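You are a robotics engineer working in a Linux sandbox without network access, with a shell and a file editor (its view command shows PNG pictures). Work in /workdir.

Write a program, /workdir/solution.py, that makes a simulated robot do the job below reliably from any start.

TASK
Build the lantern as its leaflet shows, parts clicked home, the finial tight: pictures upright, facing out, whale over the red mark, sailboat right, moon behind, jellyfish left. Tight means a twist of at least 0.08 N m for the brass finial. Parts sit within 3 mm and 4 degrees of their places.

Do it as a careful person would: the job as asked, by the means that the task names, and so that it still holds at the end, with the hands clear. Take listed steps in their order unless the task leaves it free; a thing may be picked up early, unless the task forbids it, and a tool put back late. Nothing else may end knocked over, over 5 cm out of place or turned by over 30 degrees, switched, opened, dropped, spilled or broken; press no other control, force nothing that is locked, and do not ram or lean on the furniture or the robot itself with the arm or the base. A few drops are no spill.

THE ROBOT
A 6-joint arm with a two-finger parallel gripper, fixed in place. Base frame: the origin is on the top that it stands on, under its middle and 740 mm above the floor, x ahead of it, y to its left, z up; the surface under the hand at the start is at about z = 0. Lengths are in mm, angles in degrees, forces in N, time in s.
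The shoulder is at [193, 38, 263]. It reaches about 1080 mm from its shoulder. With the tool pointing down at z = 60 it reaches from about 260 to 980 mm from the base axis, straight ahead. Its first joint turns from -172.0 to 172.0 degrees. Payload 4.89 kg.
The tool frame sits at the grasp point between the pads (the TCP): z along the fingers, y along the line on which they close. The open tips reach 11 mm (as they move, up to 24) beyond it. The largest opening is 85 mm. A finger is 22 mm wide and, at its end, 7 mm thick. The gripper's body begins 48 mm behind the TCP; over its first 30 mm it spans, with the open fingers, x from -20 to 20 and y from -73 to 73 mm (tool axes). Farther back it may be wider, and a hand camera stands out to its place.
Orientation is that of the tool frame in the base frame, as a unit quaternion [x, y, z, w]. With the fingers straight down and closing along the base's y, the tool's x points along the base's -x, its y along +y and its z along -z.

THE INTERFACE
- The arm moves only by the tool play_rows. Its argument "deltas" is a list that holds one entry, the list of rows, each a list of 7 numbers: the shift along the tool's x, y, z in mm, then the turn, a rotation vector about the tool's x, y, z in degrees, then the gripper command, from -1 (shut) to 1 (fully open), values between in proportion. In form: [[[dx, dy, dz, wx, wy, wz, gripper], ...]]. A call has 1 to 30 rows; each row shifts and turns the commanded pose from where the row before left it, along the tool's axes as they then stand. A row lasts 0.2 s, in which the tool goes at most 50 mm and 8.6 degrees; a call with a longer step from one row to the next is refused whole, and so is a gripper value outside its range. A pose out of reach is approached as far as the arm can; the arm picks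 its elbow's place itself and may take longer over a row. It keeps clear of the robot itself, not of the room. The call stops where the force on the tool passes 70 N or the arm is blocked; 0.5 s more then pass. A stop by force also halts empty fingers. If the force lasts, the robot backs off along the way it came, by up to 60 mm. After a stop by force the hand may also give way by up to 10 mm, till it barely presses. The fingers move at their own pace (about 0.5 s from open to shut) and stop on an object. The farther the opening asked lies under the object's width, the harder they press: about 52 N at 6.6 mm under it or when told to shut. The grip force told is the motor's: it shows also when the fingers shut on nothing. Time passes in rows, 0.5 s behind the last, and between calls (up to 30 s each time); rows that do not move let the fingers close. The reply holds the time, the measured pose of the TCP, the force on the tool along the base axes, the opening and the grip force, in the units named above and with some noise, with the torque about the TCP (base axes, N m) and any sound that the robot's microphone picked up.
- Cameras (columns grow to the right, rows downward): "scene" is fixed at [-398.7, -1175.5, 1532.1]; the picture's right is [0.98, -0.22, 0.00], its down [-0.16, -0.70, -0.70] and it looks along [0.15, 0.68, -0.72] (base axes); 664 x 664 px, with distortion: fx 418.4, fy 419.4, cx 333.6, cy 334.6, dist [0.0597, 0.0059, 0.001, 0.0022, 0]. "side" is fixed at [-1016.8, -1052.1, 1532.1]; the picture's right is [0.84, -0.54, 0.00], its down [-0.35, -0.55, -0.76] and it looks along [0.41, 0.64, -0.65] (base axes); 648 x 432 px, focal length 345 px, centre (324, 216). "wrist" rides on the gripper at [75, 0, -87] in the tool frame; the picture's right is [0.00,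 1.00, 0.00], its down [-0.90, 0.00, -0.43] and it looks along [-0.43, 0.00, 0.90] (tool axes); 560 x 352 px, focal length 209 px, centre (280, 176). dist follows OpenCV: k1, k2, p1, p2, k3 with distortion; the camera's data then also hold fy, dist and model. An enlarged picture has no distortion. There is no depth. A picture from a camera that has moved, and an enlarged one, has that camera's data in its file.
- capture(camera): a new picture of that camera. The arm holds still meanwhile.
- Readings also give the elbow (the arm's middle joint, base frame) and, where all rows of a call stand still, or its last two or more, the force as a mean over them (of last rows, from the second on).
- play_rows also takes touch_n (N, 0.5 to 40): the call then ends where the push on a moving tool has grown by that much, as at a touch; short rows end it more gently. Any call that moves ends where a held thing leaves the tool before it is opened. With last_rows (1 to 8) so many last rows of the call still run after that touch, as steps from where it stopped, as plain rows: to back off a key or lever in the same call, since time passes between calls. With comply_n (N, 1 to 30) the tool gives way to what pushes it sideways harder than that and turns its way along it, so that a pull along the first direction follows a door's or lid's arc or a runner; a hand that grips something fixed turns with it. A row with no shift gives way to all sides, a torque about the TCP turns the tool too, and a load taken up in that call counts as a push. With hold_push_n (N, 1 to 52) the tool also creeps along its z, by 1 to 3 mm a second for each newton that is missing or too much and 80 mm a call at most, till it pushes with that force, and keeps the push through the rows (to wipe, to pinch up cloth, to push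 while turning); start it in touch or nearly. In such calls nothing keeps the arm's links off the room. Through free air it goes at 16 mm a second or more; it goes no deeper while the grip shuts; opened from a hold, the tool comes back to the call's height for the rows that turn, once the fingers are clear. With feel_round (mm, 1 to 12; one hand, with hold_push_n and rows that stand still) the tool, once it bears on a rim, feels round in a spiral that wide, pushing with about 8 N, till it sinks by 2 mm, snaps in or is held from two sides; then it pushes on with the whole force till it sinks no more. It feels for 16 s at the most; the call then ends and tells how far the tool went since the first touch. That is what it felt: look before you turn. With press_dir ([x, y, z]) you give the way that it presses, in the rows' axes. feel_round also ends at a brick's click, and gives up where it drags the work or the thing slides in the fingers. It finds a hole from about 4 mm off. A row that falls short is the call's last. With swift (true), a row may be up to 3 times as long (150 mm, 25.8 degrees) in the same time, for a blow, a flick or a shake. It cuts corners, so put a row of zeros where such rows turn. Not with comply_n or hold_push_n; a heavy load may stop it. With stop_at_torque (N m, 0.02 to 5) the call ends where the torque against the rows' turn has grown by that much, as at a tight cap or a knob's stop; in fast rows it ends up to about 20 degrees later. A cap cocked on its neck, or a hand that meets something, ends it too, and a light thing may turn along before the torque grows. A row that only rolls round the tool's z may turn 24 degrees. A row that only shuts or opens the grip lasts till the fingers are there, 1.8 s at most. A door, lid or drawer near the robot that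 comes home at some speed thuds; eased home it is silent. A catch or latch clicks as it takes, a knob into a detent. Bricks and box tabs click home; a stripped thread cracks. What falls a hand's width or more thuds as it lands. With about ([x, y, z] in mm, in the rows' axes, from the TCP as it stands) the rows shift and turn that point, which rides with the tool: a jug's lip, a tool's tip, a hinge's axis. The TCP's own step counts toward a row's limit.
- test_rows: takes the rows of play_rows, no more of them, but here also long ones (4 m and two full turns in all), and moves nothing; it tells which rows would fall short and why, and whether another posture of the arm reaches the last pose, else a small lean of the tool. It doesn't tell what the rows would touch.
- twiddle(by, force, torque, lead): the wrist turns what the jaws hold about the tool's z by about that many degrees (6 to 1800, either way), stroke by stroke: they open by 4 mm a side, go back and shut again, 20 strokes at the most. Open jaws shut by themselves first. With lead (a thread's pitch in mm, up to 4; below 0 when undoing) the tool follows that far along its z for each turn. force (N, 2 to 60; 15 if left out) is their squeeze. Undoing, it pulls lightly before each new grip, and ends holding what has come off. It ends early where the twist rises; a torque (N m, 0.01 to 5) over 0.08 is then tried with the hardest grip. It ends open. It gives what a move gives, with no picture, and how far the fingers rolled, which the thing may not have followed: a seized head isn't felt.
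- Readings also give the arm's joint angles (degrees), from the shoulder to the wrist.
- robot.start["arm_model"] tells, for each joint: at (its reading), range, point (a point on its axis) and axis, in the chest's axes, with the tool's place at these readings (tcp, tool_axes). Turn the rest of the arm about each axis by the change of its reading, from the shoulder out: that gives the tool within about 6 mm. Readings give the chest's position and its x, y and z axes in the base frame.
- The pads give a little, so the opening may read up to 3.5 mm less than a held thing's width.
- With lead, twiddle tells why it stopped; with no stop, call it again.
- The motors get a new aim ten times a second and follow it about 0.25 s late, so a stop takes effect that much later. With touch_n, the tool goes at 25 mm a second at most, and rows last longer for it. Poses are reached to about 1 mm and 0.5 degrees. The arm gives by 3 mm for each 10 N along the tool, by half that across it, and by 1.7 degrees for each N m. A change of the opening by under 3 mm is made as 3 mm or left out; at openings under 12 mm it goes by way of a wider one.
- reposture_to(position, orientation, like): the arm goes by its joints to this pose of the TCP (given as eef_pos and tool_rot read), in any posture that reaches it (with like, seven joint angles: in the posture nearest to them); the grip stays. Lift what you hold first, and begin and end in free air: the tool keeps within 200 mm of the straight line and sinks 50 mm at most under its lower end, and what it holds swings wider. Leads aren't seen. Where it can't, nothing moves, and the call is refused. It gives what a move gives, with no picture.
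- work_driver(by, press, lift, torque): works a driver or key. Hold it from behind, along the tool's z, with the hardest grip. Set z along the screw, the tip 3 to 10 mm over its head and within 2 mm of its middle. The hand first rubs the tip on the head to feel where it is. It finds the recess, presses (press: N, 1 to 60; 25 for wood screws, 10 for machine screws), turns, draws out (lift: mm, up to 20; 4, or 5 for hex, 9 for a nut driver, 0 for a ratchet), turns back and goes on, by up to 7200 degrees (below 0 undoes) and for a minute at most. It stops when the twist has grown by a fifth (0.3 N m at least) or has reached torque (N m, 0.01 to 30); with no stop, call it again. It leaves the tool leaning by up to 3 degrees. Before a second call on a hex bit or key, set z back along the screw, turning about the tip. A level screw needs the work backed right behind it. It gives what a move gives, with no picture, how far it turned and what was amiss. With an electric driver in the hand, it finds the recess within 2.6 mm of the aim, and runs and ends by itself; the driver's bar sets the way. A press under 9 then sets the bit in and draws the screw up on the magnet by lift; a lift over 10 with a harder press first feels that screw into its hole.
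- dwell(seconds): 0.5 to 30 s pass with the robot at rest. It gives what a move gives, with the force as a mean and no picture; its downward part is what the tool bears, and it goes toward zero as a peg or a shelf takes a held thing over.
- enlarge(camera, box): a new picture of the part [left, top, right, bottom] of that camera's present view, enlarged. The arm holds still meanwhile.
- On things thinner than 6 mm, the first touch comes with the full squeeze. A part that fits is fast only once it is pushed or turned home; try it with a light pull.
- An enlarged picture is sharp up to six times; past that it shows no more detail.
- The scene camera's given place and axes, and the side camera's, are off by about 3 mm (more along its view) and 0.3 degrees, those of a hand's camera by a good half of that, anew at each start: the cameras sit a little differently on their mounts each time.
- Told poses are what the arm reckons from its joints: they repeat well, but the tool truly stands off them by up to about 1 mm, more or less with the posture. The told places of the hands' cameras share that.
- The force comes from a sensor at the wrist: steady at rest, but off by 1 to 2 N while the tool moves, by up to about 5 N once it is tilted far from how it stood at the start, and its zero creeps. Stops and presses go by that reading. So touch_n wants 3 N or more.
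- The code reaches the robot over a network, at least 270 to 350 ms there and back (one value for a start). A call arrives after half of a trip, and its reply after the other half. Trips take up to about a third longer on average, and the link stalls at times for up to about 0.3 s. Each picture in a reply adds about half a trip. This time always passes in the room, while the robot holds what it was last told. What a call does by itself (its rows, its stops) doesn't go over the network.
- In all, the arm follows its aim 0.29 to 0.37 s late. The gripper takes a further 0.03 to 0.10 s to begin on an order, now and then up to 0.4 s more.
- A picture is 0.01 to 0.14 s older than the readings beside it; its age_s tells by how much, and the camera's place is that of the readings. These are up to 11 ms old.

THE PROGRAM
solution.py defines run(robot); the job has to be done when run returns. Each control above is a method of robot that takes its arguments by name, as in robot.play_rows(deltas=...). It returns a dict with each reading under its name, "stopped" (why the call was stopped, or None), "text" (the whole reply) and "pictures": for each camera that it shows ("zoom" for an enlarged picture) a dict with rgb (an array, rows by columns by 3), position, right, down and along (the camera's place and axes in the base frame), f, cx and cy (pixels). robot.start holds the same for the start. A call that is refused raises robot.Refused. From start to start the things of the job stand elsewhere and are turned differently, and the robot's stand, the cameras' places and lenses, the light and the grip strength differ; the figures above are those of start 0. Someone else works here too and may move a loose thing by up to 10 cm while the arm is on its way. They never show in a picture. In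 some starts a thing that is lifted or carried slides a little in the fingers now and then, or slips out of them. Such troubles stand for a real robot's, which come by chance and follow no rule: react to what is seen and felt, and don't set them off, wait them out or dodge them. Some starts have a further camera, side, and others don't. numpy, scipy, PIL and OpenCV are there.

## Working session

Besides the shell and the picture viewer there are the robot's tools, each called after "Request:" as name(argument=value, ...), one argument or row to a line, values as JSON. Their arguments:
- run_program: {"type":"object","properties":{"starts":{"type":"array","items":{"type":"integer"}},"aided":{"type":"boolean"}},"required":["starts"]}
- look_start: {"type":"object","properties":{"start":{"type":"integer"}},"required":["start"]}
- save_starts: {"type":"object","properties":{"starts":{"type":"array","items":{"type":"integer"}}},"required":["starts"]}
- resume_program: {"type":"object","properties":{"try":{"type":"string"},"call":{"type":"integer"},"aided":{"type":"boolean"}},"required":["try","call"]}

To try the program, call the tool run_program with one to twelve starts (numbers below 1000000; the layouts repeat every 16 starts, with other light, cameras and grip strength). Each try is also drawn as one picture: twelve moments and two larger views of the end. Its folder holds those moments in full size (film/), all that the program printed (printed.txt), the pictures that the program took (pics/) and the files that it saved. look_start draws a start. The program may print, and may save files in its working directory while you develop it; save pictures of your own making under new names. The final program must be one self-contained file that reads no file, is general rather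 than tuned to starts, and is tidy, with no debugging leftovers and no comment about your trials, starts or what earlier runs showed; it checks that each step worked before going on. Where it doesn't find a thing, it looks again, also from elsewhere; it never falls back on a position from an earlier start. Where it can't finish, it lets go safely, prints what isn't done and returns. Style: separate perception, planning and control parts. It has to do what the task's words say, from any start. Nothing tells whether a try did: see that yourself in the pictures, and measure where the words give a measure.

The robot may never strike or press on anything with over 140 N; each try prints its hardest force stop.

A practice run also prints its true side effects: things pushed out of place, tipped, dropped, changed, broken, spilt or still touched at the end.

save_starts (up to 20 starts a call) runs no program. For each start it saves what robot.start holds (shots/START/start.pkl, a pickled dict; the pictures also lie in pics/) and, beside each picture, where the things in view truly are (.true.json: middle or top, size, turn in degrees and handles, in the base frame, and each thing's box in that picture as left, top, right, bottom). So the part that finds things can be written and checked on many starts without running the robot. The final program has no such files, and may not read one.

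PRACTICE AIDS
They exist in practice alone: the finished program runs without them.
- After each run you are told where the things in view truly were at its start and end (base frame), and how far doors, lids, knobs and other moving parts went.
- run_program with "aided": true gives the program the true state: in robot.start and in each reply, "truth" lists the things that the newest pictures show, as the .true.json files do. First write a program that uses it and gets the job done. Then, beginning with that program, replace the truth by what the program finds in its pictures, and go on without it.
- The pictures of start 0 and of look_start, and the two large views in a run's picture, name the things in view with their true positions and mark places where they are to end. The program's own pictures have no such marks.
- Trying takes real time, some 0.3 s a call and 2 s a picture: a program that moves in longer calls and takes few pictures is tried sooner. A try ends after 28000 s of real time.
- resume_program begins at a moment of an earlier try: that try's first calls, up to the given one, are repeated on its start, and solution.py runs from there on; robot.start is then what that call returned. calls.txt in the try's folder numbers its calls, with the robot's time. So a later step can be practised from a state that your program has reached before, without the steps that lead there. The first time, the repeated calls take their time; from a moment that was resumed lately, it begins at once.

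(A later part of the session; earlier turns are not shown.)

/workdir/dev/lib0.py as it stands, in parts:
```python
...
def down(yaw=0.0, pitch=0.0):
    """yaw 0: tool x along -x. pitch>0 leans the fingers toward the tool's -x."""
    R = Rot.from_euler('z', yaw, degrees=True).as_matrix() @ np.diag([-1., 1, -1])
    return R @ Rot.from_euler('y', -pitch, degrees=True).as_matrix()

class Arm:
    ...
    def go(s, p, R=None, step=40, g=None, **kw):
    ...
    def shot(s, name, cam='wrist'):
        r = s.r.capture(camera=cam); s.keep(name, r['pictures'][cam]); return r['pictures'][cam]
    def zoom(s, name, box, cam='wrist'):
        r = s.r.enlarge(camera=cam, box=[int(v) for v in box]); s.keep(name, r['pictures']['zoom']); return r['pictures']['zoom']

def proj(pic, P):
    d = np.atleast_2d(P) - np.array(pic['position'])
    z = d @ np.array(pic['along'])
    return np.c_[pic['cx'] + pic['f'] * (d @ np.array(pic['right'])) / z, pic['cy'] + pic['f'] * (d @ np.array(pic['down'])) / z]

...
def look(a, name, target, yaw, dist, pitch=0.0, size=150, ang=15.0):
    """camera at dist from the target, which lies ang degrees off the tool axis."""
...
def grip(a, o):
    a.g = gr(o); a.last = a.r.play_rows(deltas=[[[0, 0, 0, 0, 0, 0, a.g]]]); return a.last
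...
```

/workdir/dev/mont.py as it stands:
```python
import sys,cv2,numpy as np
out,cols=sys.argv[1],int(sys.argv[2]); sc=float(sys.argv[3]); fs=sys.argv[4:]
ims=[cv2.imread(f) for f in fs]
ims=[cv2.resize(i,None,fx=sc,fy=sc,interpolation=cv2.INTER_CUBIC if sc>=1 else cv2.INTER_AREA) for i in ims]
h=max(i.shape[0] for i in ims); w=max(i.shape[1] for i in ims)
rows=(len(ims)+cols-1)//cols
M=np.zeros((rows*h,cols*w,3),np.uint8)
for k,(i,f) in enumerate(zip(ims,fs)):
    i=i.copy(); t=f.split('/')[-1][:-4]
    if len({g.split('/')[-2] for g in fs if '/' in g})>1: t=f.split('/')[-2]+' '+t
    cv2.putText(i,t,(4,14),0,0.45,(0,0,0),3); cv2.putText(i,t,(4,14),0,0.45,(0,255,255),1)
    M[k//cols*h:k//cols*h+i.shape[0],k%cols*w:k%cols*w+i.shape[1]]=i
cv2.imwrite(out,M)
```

View /tmp/m.png

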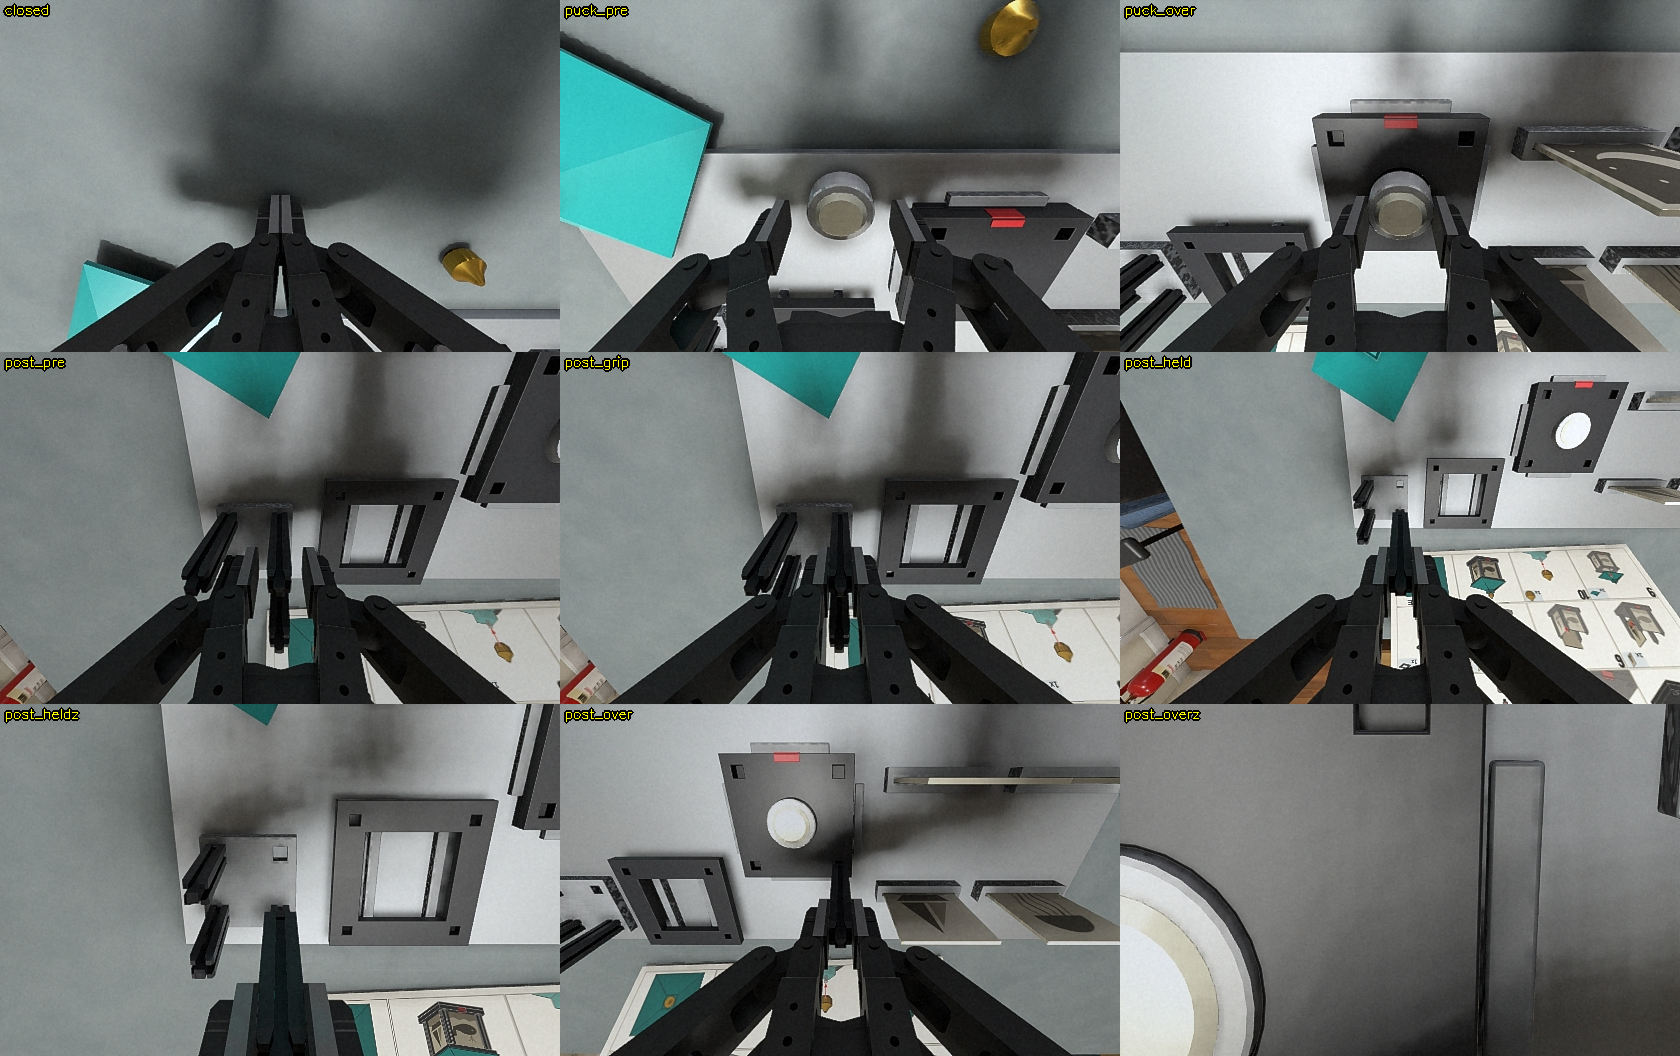

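```bash
cd /workdir; cat >> dev/lib0.py <<'EOF'

LOG = None
def log(*a):
    global LOG
    if LOG is None: LOG = open('log.txt', 'w')
    print(*a, file=LOG, flush=True)
def brief(tag, r):
    skip = ('clock', 'eef_pos', 'tool_rot', 'ft_force', 'torque:', 'opening', 'gripper_force', 'joint', 'elbow', 'chest', 'truth', 'mean force', 'stopped in row')
    extra = [l for l in r['text'].split('\n') if not l.startswith(skip)]
    log(tag, r['eef_pos'], 'F', r['ft_force'], 'T', r['torque'], 'o', r['opening'], r['gripper_force'], (r['stopped'] or '')[:40], *extra)
    return r
def truth(a, pat, near=None):
    r = a.r.capture(camera='scene')
    for t in r.get('truth', []):
        if pat in t['name'] and (near is None or np.hypot(*(np.array(t['centre'][:2]) - near[:2])) < 20): log('   truth', t['name'], t['centre'], t['yaw'], t['tilt'], t['foot_top_z'])
def push(a, tag, fmax=48, d=3.0):
    for i in range(14):
        r = a.go(a.p + [0, 0, -d])
        if 'heard' in r['text'] or r['ft_force'][2] > fmax:
            brief(tag, r); 
            if r['ft_force'][2] > fmax or 'snap' in r['text']: break
    else: brief(tag + ' none', r)
EOF
cat dev/lib0.py > solution.py; cat >> solution.py <<'EOF'

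def run(robot):
    a = Arm(robot)
    a.go([178, -594, 200], down(0)); grip(a, 62); a.go([178, -594, 43]); grip(a, 0)
    a.go([178, -594, 100]); a.go([235, -490, 100]); a.go([235, -490, 66])
    brief('touch', a.go([235, -490, 45], step=1.5, touch_n=5)); push(a, 'puck')
    grip(a, 60); a.go([235, -490, 170])
    for src, dst in zip([(307, -712), (353, -712), (307, -758), (353, -758)], [(276, -449), (194, -449), (276, -531), (194, -531)]):
        grip(a, 28); a.go([*src, 170]); a.go([*src, 108]); grip(a, 0); a.go([*src, 125], step=5); a.go([*src, 240]); a.go([*dst, 240]); a.go([*dst, 130])
        brief('touch', a.go([*dst, 110], step=1.5, touch_n=5)); push(a, 'post'); grip(a, 30); a.go([*dst, 170]); truth(a, 'post', dst)
    look(a, 'posts', [235, -490, 120], 0, 200, size=130)
    look(a, 'posts_t', [194, -531, 117], 0, 160, pitch=30, size=40)
    for name, src, dst, yaw in [('whale', (200, -255), (194, -490), -90), ('sail', (310, -365), (235, -531), 0), ('moon', (200, -365), (276, -490), 90), ('jelly', (310, -255), (235, -449), -180)]:
        a.go([a.p[0], a.p[1], 230]); a.go([*src, 230], down(0)); a.go([*src, 180], down(-90)); grip(a, 20); brief(name, a.go([*src, 100])); a.shot(name + '_pre')
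        brief('grip', grip(a, 0)); a.go([*src, 120], step=5); a.go([*src, 240]); a.shot(name + '_held')
        a.go([*dst, 240], down((yaw - 90) / 2)); brief('over', a.go([*dst, 220], down(yaw))); a.shot(name + '_over'); a.zoom(name + '_overz', [200, 120, 360, 220])
        brief('touch', a.go([*dst, 190], step=2, touch_n=5)); brief('touch', a.go([*dst, 112], step=5, touch_n=8)); truth(a, name); push(a, name, 35); truth(a, name); grip(a, 20); a.go([*dst, 180]); truth(a, name)
    a.go([235, -490, 230], down(0))
    look(a, 'panels', [235, -490, 120], 0, 200, size=130)
    a.go([323, -576, 230]); grip(a, 40); brief('frame', a.go([323, -576, 39])); a.shot('frame_pre'); brief('grip', grip(a, 0)); brief('lift', a.go([323, -576, 60], step=5)); a.go([323, -576, 170]); a.shot('frame_held'); truth(a, 'frame')
    a.go([235, -446, 170]); a.go([235, -446, 148]); a.shot('frame_over')
    brief('touch', a.go([235, -446, 125], step=1.5, touch_n=5)); truth(a, 'frame'); push(a, 'frame', 30); truth(a, 'frame'); brief('open', grip(a, 40)); a.go([235, -446, 180]); truth(a, 'frame')
    look(a, 'frame_on', [235, -490, 125], 0, 200, size=130)
EOF
```

```text
(no output)
```

Request:
run_program(
  starts=[0],
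  aided=true,
)

```text
start 0: the program ran to its end; ended at 349 s after 238 calls; force stops 0; side effects: none; picture: runs/005_start0/film.png
truly, at the start (base frame, mm): whale panel middle [200.0, -255.0, 53.0], turned -90.0 degrees; sailboat panel middle [310.0, -365.0, 53.0], turned -90.0 degrees; moon panel middle [200.0, -365.0, 53.0], turned -90.0 degrees; jellyfish panel middle [310.0, -255.0, 53.0], turned -90.0 degrees; lantern top frame middle [323.0, -620.0, 24.0], turned -90.0 degrees; led puck middle [178.0, -594.0, 21.0], turned -34.0 degrees; grooved post middle [307.0, -712.0, 63.0], turned -90.0 degrees; grooved post middle [307.0, -758.0, 63.0], turned -90.0 degrees; grooved post middle [353.0, -712.0, 63.0], turned -90.0 degrees; grooved post middle [353.0, -758.0, 63.0], turned -90.0 degrees; lantern roof middle [147.0, -742.0, 40.0], turned -119.0 degrees; brass finial middle [82.0, -512.0, 12.0], turned 79.0 degrees; lantern leaflet middle [524.0, -514.0, 133.0], turned -87.0 degrees; lantern base middle [235.0, -490.0, 18.0], turned -90.0 degrees; slotted jig plate middle [265.0, -490.0, 12.0], turned -90.0 degrees
truly, at the end (base frame, mm): whale panel middle [195.0, -490.0, 71.0], turned -90.0 degrees; sailboat panel middle [236.0, -531.0, 71.0], turned 0.0 degrees; moon panel middle [260.0, -489.0, 72.0], turned 22.0 degrees; jellyfish panel middle [235.0, -449.0, 71.0], turned 180.0 degrees; lantern top frame middle [236.0, -491.0, 121.0], turned -90.0 degrees; led puck middle [236.0, -490.0, 28.0], turned -34.0 degrees; grooved post middle [277.0, -449.0, 70.0], turned -90.0 degrees; grooved post middle [277.0, -531.0, 70.0], turned -90.0 degrees; grooved post middle [195.0, -449.0, 70.0], turned -90.0 degrees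; grooved post middle [195.0, -531.0, 70.0], turned -90.0 degrees; lantern roof middle [147.0, -742.0, 40.0], turned -119.0 degrees; brass finial middle [82.0, -512.0, 12.0], turned 79.0 degrees; lantern base middle [236.0, -490.0, 18.0], turned -90.0 degrees; slotted jig plate middle [265.0, -490.0, 12.0], turned -90.0 degrees; lantern leaflet middle [524.0, -514.0, 133.0], turned -87.0 degrees
```

```bash
cd /workdir/runs; d=$(ls | tail -1); cat $d/log.txt; tail -1 $d/calls.txt; cd $d; python3 ../../dev/mont.py /tmp/m.png 3 1 posts.png posts_t.png whale_pre.png whale_held.png whale_over.png whale_overz.png panels.png frame_pre.png frame_held.png frame_over.png frame_on.png moon_overz.png
```

```text
touch [234.4, -490.5, 52.1] F [0.1, 0.3, 0.9] T [0.01, 0.03, 0.01] o 41.2 52.2 stopped in row 12: the force on the tool
puck [234.5, -490.5, 50.7] F [-1.0, 5.9, 21.7] T [0.17, 0.02, 0.0] o 41.2 51.9  heard: snap
touch [275.9, -449.3, 116.9] F [-0.1, -0.1, 0.7] T [0.01, -0.03, 0.0] o 14.0 51.2 stopped in row 11: the force on the tool
post [276.5, -449.6, 115.6] F [0.3, 6.3, 36.4] T [0.29, 0.1, -0.02] o 14.0 51.5  heard: snap
   truth grooved post [276.0, -450.0, 70.0] -90.0 0 [17.0, 123.0]
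touch [194.5, -449.0, 116.4] F [-0.4, 0.3, 1.8] T [-0.05, -0.04, 0.01] o 14.0 52.2 stopped in row 12: the force on the tool
post [194.1, -449.5, 115.0] F [0.0, 4.7, 30.2] T [0.25, 0.01, 0.02] o 14.0 51.6  heard: snap
   truth grooved post [194.0, -450.0, 70.0] -90.0 0 [17.0, 123.0]
touch [275.5, -530.0, 124.4] F [0.0, -0.1, 0.3] T [-0.05, 0.0, 0.0] o 14.0 52.1 stopped in row 7: the force on the tool 
post [276.0, -530.8, 114.9] F [0.1, 0.0, 12.1] T [0.13, 0.07, 0.0] o 14.0 51.6  heard: snap
   truth grooved post [276.0, -531.0, 70.0] -90.0 0 [17.0, 123.0]
touch [193.8, -531.2, 116.5] F [0.1, 0.2, 1.0] T [-0.05, 0.01, 0.0] o 14.0 51.5 stopped in row 13: the force on the tool
post [193.5, -531.9, 115.2] F [-1.1, 6.2, 27.6] T [0.3, 0.02, 0.05] o 14.0 51.9  heard: snap
   truth grooved post [194.0, -532.0, 70.0] -90.0 0 [17.0, 123.0]
whale [200.6, -255.6, 100.1] F [-0.3, 0.6, 0.3] T [-0.08, -0.05, 0.0] o 19.9 0.0 
grip [200.6, -255.6, 100.2] F [0.1, 0.2, 0.4] T [-0.01, 0.0, 0.01] o 2.8 46.5 
over [194.8, -490.5, 219.7] F [0.3, 0.1, 0.0] T [-0.01, 0.03, 0.0] o 2.8 47.1 
touch [194.7, -490.9, 189.5] F [0.2, 0.2, 0.0] T [-0.02, 0.04, 0.0] o 2.8 46.3 
touch [194.5, -490.9, 118.3] F [-0.1, 0.5, 1.2] T [-0.06, 0.0, 0.01] o 2.8 46.9 stopped in row 16: the force on the tool
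   truth whale panel [194.0, -490.0, 71.0] -90.0 0 [27.0, 115.0]
whale [194.5, -491.4, 118.1] F [-1.1, 7.8, 38.8] T [0.33, 0.02, 0.03] o 2.8 46.0 
   truth whale panel [195.0, -491.0, 71.0] -90.0 0 [27.0, 115.0]
   truth whale panel [195.0, -491.0, 71.0] -90.0 0 [27.0, 115.0]
sail [310.0, -364.3, 99.1] F [0.0, 0.4, 0.0] T [-0.07, -0.01, 0.0] o 19.9 0.0 
grip [310.0, -364.4, 99.3] F [-0.5, 0.3, 0.3] T [-0.02, -0.06, 0.0] o 2.8 46.8 
over [234.9, -530.2, 219.1] F [-0.2, 0.2, 0.2] T [-0.02, -0.04, 0.01] o 2.8 46.4 
touch [234.8, -530.4, 189.8] F [-0.2, -1.8, 0.2] T [-0.04, 0.02, 0.06] o 2.8 46.6 
touch [234.9, -531.1, 117.1] F [0.0, 0.5, 1.1] T [-0.05, -0.05, 0.01] o 2.8 46.9 stopped in row 16: the force on the tool
   truth sailboat panel [235.0, -531.0, 71.0] 0.0 0 [27.0, 115.0]
sail [235.1, -532.3, 117.2] F [0.5, 4.3, 36.1] T [0.28, -0.04, 0.03] o 2.8 46.7 
   truth sailboat panel [235.0, -532.0, 71.0] 0.0 0 [27.0, 115.0]
   truth sailboat panel [235.0, -532.0, 71.0] 0.0 0 [27.0, 115.0]
moon [199.7, -364.5, 100.2] F [0.0, 0.7, 0.0] T [-0.09, 0.01, 0.0] o 19.9 0.0 
grip [199.8, -364.6, 100.1] F [0.4, 0.7, 0.1] T [-0.12, 0.03, -0.01] o 2.8 46.3 
over [275.9, -489.4, 219.5] F [-0.1, -0.1, 0.7] T [0.01, -0.02, 0.0] o 2.8 46.2 
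touch [276.1, -489.5, 214.1] F [0.2, 0.2, 0.6] T [0.0, 0.03, 0.01] o 2.8 46.4 stopped in row 6: the force on the tool 
touch [276.2, -489.9, 213.8] F [0.2, -0.1, 0.7] T [0.02, 0.03, 0.0] o 2.8 46.6 stopped in row 3: the force on the tool 
   truth moon panel [276.0, -489.0, 167.0] 90.0 1 [122.0, 211.0]
moon none [276.1, -496.0, 187.8] F [0.5, -11.4, 33.6] T [0.15, -0.01, 0.04] o 2.8 46.4 
   truth moon panel [276.0, -485.0, 148.0] 90.0 28 [92.0, 205.0]
   truth moon panel [276.0, -495.0, 142.0] 91.0 42 [84.0, 199.0]
jelly [308.5, -254.1, 100.0] F [-0.1, 0.2, 0.2] T [-0.01, -0.01, 0.02] o 19.9 0.0 
grip [309.2, -254.7, 100.2] F [1.1, 0.0, 0.3] T [-0.01, -0.1, 0.05] o 2.8 46.6 
over [234.2, -449.2, 220.2] F [0.0, 0.1, -0.1] T [-0.02, -0.02, 0.0] o 2.8 46.3 
touch [234.8, -449.3, 189.9] F [0.0, 0.5, 0.1] T [-0.06, -0.04, 0.01] o 2.8 46.6 
touch [234.6, -449.1, 118.0] F [0.0, 0.2, 1.0] T [-0.04, 0.0, 0.02] o 2.8 46.4 stopped in row 16: the force on the tool
   truth jellyfish panel [234.0, -449.0, 71.0] -180.0 0 [27.0, 115.0]
jelly [234.7, -449.8, 118.0] F [-1.8, 7.9, 39.3] T [0.25, 0.02, 0.07] o 2.8 46.8 
   truth jellyfish panel [234.0, -450.0, 71.0] -179.0 0 [27.0, 115.0]
   truth jellyfish panel [234.0, -449.0, 71.0] -180.0 0 [27.0, 115.0]
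frame [322.0, -577.4, 41.0] F [-0.4, 0.6, 5.7] T [-0.14, 0.04, 0.0] o 40.0 0.7 
grip [322.4, -578.8, 42.9] F [-1.0, -4.4, 9.1] T [-0.23, -0.05, -0.06] o 20.7 52.0 
lift [322.2, -575.9, 60.3] F [0.1, 0.2, -0.7] T [0.0, 0.0, 0.0] o 20.7 51.7 
   truth lantern top frame [323.0, -620.0, 151.0] -90.0 1 [145.0, 156.0]
touch [234.6, -446.4, 145.6] F [0.1, -0.1, -0.6] T [0.04, 0.1, 0.0] o 20.7 52.1 stopped in row 5: the force on the tool 
   truth lantern top frame [236.0, -490.0, 126.0] -90.0 1 [121.0, 132.0]
frame [234.9, -447.0, 139.8] F [-2.3, 7.6, 37.0] T [0.05, -0.04, 0.0] o 20.7 51.6 
   truth lantern top frame [236.0, -491.0, 121.0] -90.0 0 [116.0, 125.0]
open [235.0, -447.2, 139.8] F [0.4, 0.0, 0.1] T [0.0, 0.06, 0.0] o 39.5 0.0 
   truth lantern top frame [236.0, -491.0, 121.0] -90.0 0 [116.0, 125.0]
238 348.9 s enlarge
```

View /tmp/m.png

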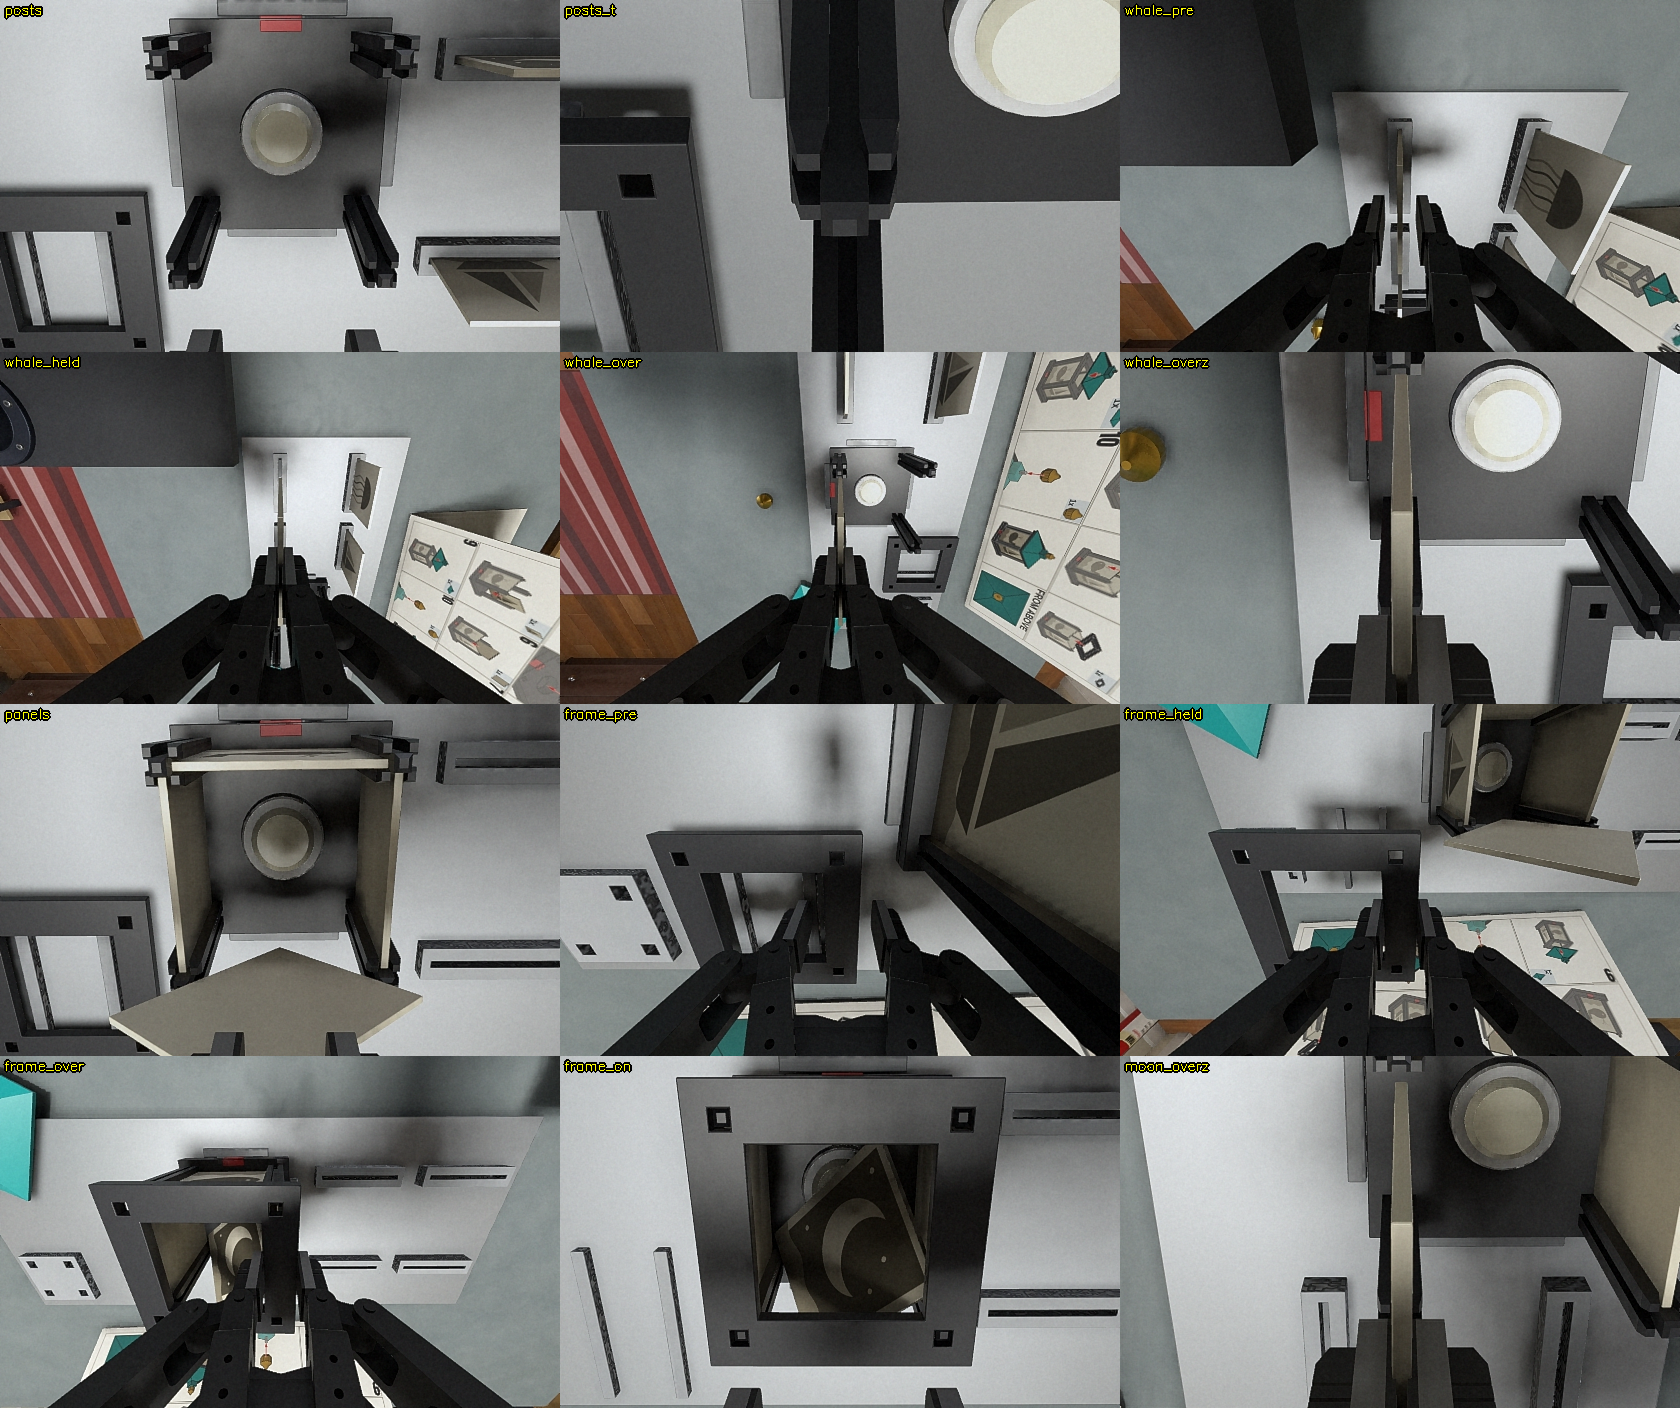

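```bash
cd /workdir; cat dev/lib0.py > solution.py; cat >> solution.py <<'EOF'

def run(robot):
    a = Arm(robot)
    a.go([235, -490, 200], down(0)); grip(a, 0)
    for c in [(235, -446), (235, -534), (191, -490), (279, -490)]:
        a.go([*c, 160]); brief('touch', a.go([*c, 140], step=2, touch_n=5)); push(a, 'frame', 52); truth(a, 'frame'); a.go([*c, 165])
    a.go([235, -490, 200]); grip(a, 45)
    a.go([147, -742, 200], down(-29)); a.shot('roof_above')
    grip(a, 0); a.go([147, -742, 105]); brief('stud top', a.go([147, -742, 85], step=2, touch_n=4)); a.go([147, -742, 110]); 
    grip(a, 12); brief('boss top', a.go([147, -742, 70], step=2, touch_n=4)); a.go([147, -742, 110]);
    grip(a, 30); brief('slope', a.go([147, -742, 60], step=2, touch_n=4)); a.go(a.p + [0, 0, 10]); grip(a, 42)
    brief('at', a.go([147, -742, 72])); a.shot('roof_pre'); brief('grip', grip(a, 0)); a.go([147, -742, 220]); a.shot('roof_held'); truth(a, 'roof')
    a.go([235.5, -491, 220], down(0)); r = robot.capture(camera='scene'); u, v = proj(r['pictures']['scene'], [235, -491, 150])[0]; a.zoom('roof_scene', [u - 55, v - 55, u + 55, v + 55], 'scene')
    a.go([235.5, -491, 195]); a.shot('roof_over'); brief('touch', a.go([235.5, -491, 170], step=1.5, touch_n=5)); truth(a, 'roof'); push(a, 'roof', 52); truth(a, 'roof')
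    grip(a, 45); a.go([235.5, -491, 240]); truth(a, 'roof')
    look(a, 'roof_on', [235, -490, 150], 0, 200, size=140)
    a.go([82, -512, 240], down(0)); a.go([82, -512, 60]); a.shot('fin_above'); a.zoom('fin_abovez', [233, 150, 327, 209]); a.go([82, -512, 27]); a.shot('fin_pre'); brief('grip', grip(a, 0)); a.go([82, -512, 240]); a.zoom('fin_held', [233, 180, 327, 239]); truth(a, 'fin')
    a.go([235.5, -491, 240]); a.go([235.5, -491, 215]); a.zoom('fin_over', [233, 170, 327, 229]);
    brief('touch', a.go([235.5, -491, 190], step=1, touch_n=4)); truth(a, 'fin'); a.zoom('fin_on', [233, 170, 327, 229])
    for i in range(3):
        r = robot.twiddle(by=720, force=15, torque=0.12, lead=1.0); a.last = r; brief('twiddle', r); log(r['clock'], r['tool_rot'], {k: v for k, v in r.items() if k not in ('text', 'truth', 'pictures')}); truth(a, 'fin')
    a.zoom('fin_done', [233, 170, 327, 229])
EOF
```

```text
(no output)
```

Request:
resume_program(
  try="runs/005_start0",
  call=238,
  aided=true,
)

```text
start 0: the program ran to its end; ended at 630 s after 115 calls; force stops 0; side effects: none; picture: runs/006_start0/film.png
truly, at the start (base frame, mm): whale panel middle [200.0, -255.0, 53.0], turned -90.0 degrees; sailboat panel middle [310.0, -365.0, 53.0], turned -90.0 degrees; moon panel middle [200.0, -365.0, 53.0], turned -90.0 degrees; jellyfish panel middle [310.0, -255.0, 53.0], turned -90.0 degrees; lantern top frame middle [323.0, -620.0, 24.0], turned -90.0 degrees; led puck middle [178.0, -594.0, 21.0], turned -34.0 degrees; grooved post middle [307.0, -712.0, 63.0], turned -90.0 degrees; grooved post middle [307.0, -758.0, 63.0], turned -90.0 degrees; grooved post middle [353.0, -712.0, 63.0], turned -90.0 degrees; grooved post middle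 [353.0, -758.0, 63.0], turned -90.0 degrees; lantern roof middle [147.0, -742.0, 40.0], turned -119.0 degrees; brass finial middle [82.0, -512.0, 12.0], turned 79.0 degrees; lantern leaflet middle [524.0, -514.0, 133.0], turned -87.0 degrees; lantern base middle [235.0, -490.0, 18.0], turned -90.0 degrees; slotted jig plate middle [265.0, -490.0, 12.0], turned -90.0 degrees
truly, at the end (base frame, mm): whale panel middle [195.0, -490.0, 71.0], turned -90.0 degrees; sailboat panel middle [236.0, -532.0, 71.0], turned -1.0 degrees; moon panel middle [258.0, -491.0, 71.0], turned 29.0 degrees; jellyfish panel middle [235.0, -450.0, 71.0], turned 180.0 degrees; lantern top frame middle [236.0, -490.0, 121.0], turned -90.0 degrees; led puck middle [236.0, -491.0, 28.0], turned -34.0 degrees; grooved post middle [277.0, -450.0, 70.0], turned -90.0 degrees; grooved post middle [277.0, -532.0, 70.0], turned -90.0 degrees; grooved post middle [195.0, -450.0, 70.0], turned -90.0 degrees; grooved post middle [195.0, -532.0, 70.0], turned -90.0 degrees; lantern roof middle [236.0, -490.0, 149.0], turned -90.0 degrees; brass finial middle [236.0, -490.0, 182.0], turned 73.0 degrees; lantern base middle [236.0, -491.0, 18.0], turned -90.0 degrees; slotted jig plate middle [265.0, -490.0, 12.0], turned -90.0 degrees; lantern leaflet middle [524.0, -514.0, 133.0], turned -87.0 degrees
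```

```bash
cd /workdir/runs; d=$(ls | tail -1); cat $d/log.txt; tail -1 $d/calls.txt; cd $d; python3 ../../dev/mont.py /tmp/m.png 3 1 roof_above.png roof_pre.png roof_held.png roof_over.png roof_on.png fin_above.png fin_abovez.png fin_pre.png fin_held.png fin_over.png fin_on.png fin_done.png
```

```text
touch [234.7, -446.2, 149.2] F [0.1, 0.6, 0.9] T [-0.05, 0.0, 0.02] o 0.0 41.6 stopped in row 8: the force on the tool 
frame [235.0, -446.7, 148.8] F [-2.4, 12.8, 54.8] T [0.29, 0.11, 0.01] o 0.0 41.5 
   truth lantern top frame [236.0, -492.0, 120.0] -90.0 0 [116.0, 125.0]
touch [235.6, -533.4, 148.8] F [0.0, 0.6, 1.0] T [-0.04, -0.02, 0.0] o 0.0 42.0 stopped in row 8: the force on the tool 
frame [235.6, -536.6, 148.7] F [0.2, 7.8, 56.2] T [0.33, 0.1, 0.01] o 0.0 41.5 
   truth lantern top frame [236.0, -494.0, 122.0] -90.0 2 [116.0, 128.0]
touch [191.0, -489.6, 148.9] F [0.4, 0.5, 1.2] T [-0.07, 0.03, 0.02] o 0.0 41.8 stopped in row 8: the force on the tool 
frame [190.6, -490.3, 148.5] F [-0.8, 15.1, 52.1] T [0.34, -0.03, 0.04] o 0.0 41.9 
   truth lantern top frame [236.0, -492.0, 120.0] -90.0 0 [116.0, 125.0]
touch [279.7, -490.4, 148.8] F [-0.1, 0.1, 0.8] T [-0.03, -0.04, 0.0] o 0.0 41.7 stopped in row 8: the force on the tool 
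frame [279.6, -490.8, 148.5] F [-0.6, 13.4, 59.1] T [0.31, 0.12, -0.14] o 0.0 41.8 
   truth lantern top frame [236.0, -492.0, 120.0] -90.0 0 [116.0, 125.0]
stud top [146.8, -742.1, 94.7] F [0.0, 0.3, 0.7] T [-0.01, -0.01, 0.02] o 0.0 41.9 stopped in row 8: the force on the tool 
boss top [146.8, -742.3, 84.1] F [-0.1, 0.4, 0.6] T [-0.05, -0.01, 0.02] o 12.0 0.1 stopped in row 15: the force on the tool
slope [147.0, -742.4, 67.9] F [0.0, 0.3, 0.7] T [-0.06, 0.02, 0.01] o 30.0 0.2 stopped in row 24: the force on the tool
at [147.2, -740.6, 71.7] F [0.2, 0.0, -0.3] T [0.01, 0.04, 0.02] o 42.0 0.0 
grip [147.2, -740.6, 72.1] F [-0.2, 0.8, 1.2] T [-0.01, 0.0, 0.01] o 26.0 52.1 
   truth lantern roof [148.0, -741.0, 187.0] -119.0 0 [156.0, 218.0]
touch [235.1, -490.1, 182.6] F [0.3, 0.4, 1.0] T [-0.06, 0.05, 0.03] o 26.0 51.5 stopped in row 12: the force on the tool
   truth lantern roof [236.0, -490.0, 150.0] -90.0 0 [119.0, 181.0]
roof [235.4, -491.0, 180.9] F [-1.9, 10.4, 47.1] T [0.32, 0.04, 0.0] o 26.0 52.2  heard: snap
   truth lantern roof [236.0, -491.0, 149.0] -90.0 0 [118.0, 180.0]
   truth lantern roof [236.0, -491.0, 149.0] -90.0 0 [118.0, 180.0]
grip [82.9, -511.1, 26.2] F [0.0, 0.4, -0.1] T [-0.01, 0.0, 0.01] o 21.6 51.8 
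   truth brass finial [82.0, -511.0, 225.0] 79.0 0 [213.0, 237.0]
touch [236.1, -491.2, 205.0] F [0.2, 0.2, 0.7] T [-0.03, -0.02, 0.01] o 21.6 51.7 stopped in row 13: the force on the tool
   truth brass finial [235.0, -491.0, 191.0] 79.0 0 [179.0, 203.0]
twiddle [236.3, -490.4, 203.9] F [0.1, 0.3, 0.3] T [-0.03, 0.02, 0.0] o 32.5 0.0  fingers rolled: 720.0 strokes: 5
531.1 [1.0, -0.003, -0.001, 0.005] {'stopped': None, 'clock': 531.1, 'eef_pos': [236.3, -490.4, 203.9], 'tool_rot': [1.0, -0.003, -0.001, 0.005], 'ft_force': [0.1, 0.3, 0.3], 'mean force': [0.08, 0.41, 0.01], 'torque': [-0.03, 0.02, 0.0], 'opening': 32.5, 'gripper_force': 0.0, 'joint angles': [-85.1, 11.8, 0.0, 114.9, 127.3, 90.1, 95.2], 'elbow': [73.9, -86.1, 679.0], 'chest position': [-0.1, 0.0, 263.1], 'chest axes': [[1.0, 0.0, 0.0], [0.0, 1.0, 0.0], [0.0, 0.0, 1.0]], 'fingers rolled': 720.0, 'strokes': 5}
   truth brass finial [237.0, -490.0, 186.0] 77.0 0 [174.0, 198.0]
twiddle [235.7, -490.1, 203.1] F [0.0, 0.0, -0.1] T [0.0, -0.01, -0.01] o 31.9 0.1  fingers rolled: 720.0 strokes: 5
579.9 [1.0, 0.001, -0.006, 0.003] {'stopped': None, 'clock': 579.9, 'eef_pos': [235.7, -490.1, 203.1], 'tool_rot': [1.0, 0.001, -0.006, 0.003], 'ft_force': [0.0, 0.0, -0.1], 'mean force': [-0.01, 0.18, -0.23], 'torque': [0.0, -0.01, -0.01], 'opening': 31.9, 'gripper_force': 0.1, 'joint angles': [-84.8, 12.0, 0.0, 114.6, 126.8, 90.8, 95.1], 'elbow': [74.9, -87.9, 679.0], 'chest position': [-0.1, 0.0, 263.1], 'chest axes': [[1.0, 0.0, 0.0], [0.0, 1.0, 0.0], [0.0, 0.0, 1.0]], 'fingers rolled': 720.0, 'strokes': 5}
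   truth brass finial [236.0, -490.0, 184.0] 77.0 0 [172.0, 196.0]
twiddle [236.9, -489.7, 203.2] F [-0.2, -0.1, -0.2] T [0.03, -0.02, 0.0] o 31.9 0.2  fingers rolled: 720.0 strokes: 5
628.3 [1.0, -0.002, -0.006, -0.004] {'stopped': None, 'clock': 628.3, 'eef_pos': [236.9, -489.7, 203.2], 'tool_rot': [1.0, -0.002, -0.006, -0.004], 'ft_force': [-0.2, -0.1, -0.2], 'mean force': [-0.29, -0.04, -0.15], 'torque': [0.03, -0.02, 0.0], 'opening': 31.9, 'gripper_force': 0.2, 'joint angles': [-84.7, 12.3, 0.0, 114.1, 125.8, 90.6, 95.4], 'elbow': [74.9, -89.0, 677.9], 'chest position': [-0.1, 0.0, 263.1], 'chest axes': [[1.0, 0.0, 0.0], [0.0, 1.0, 0.0], [0.0, 0.0, 1.0]], 'fingers rolled': 720.0, 'strokes': 5}
   truth brass finial [236.0, -490.0, 182.0] 73.0 0 [170.0, 194.0]
353 629.2 s enlarge
```

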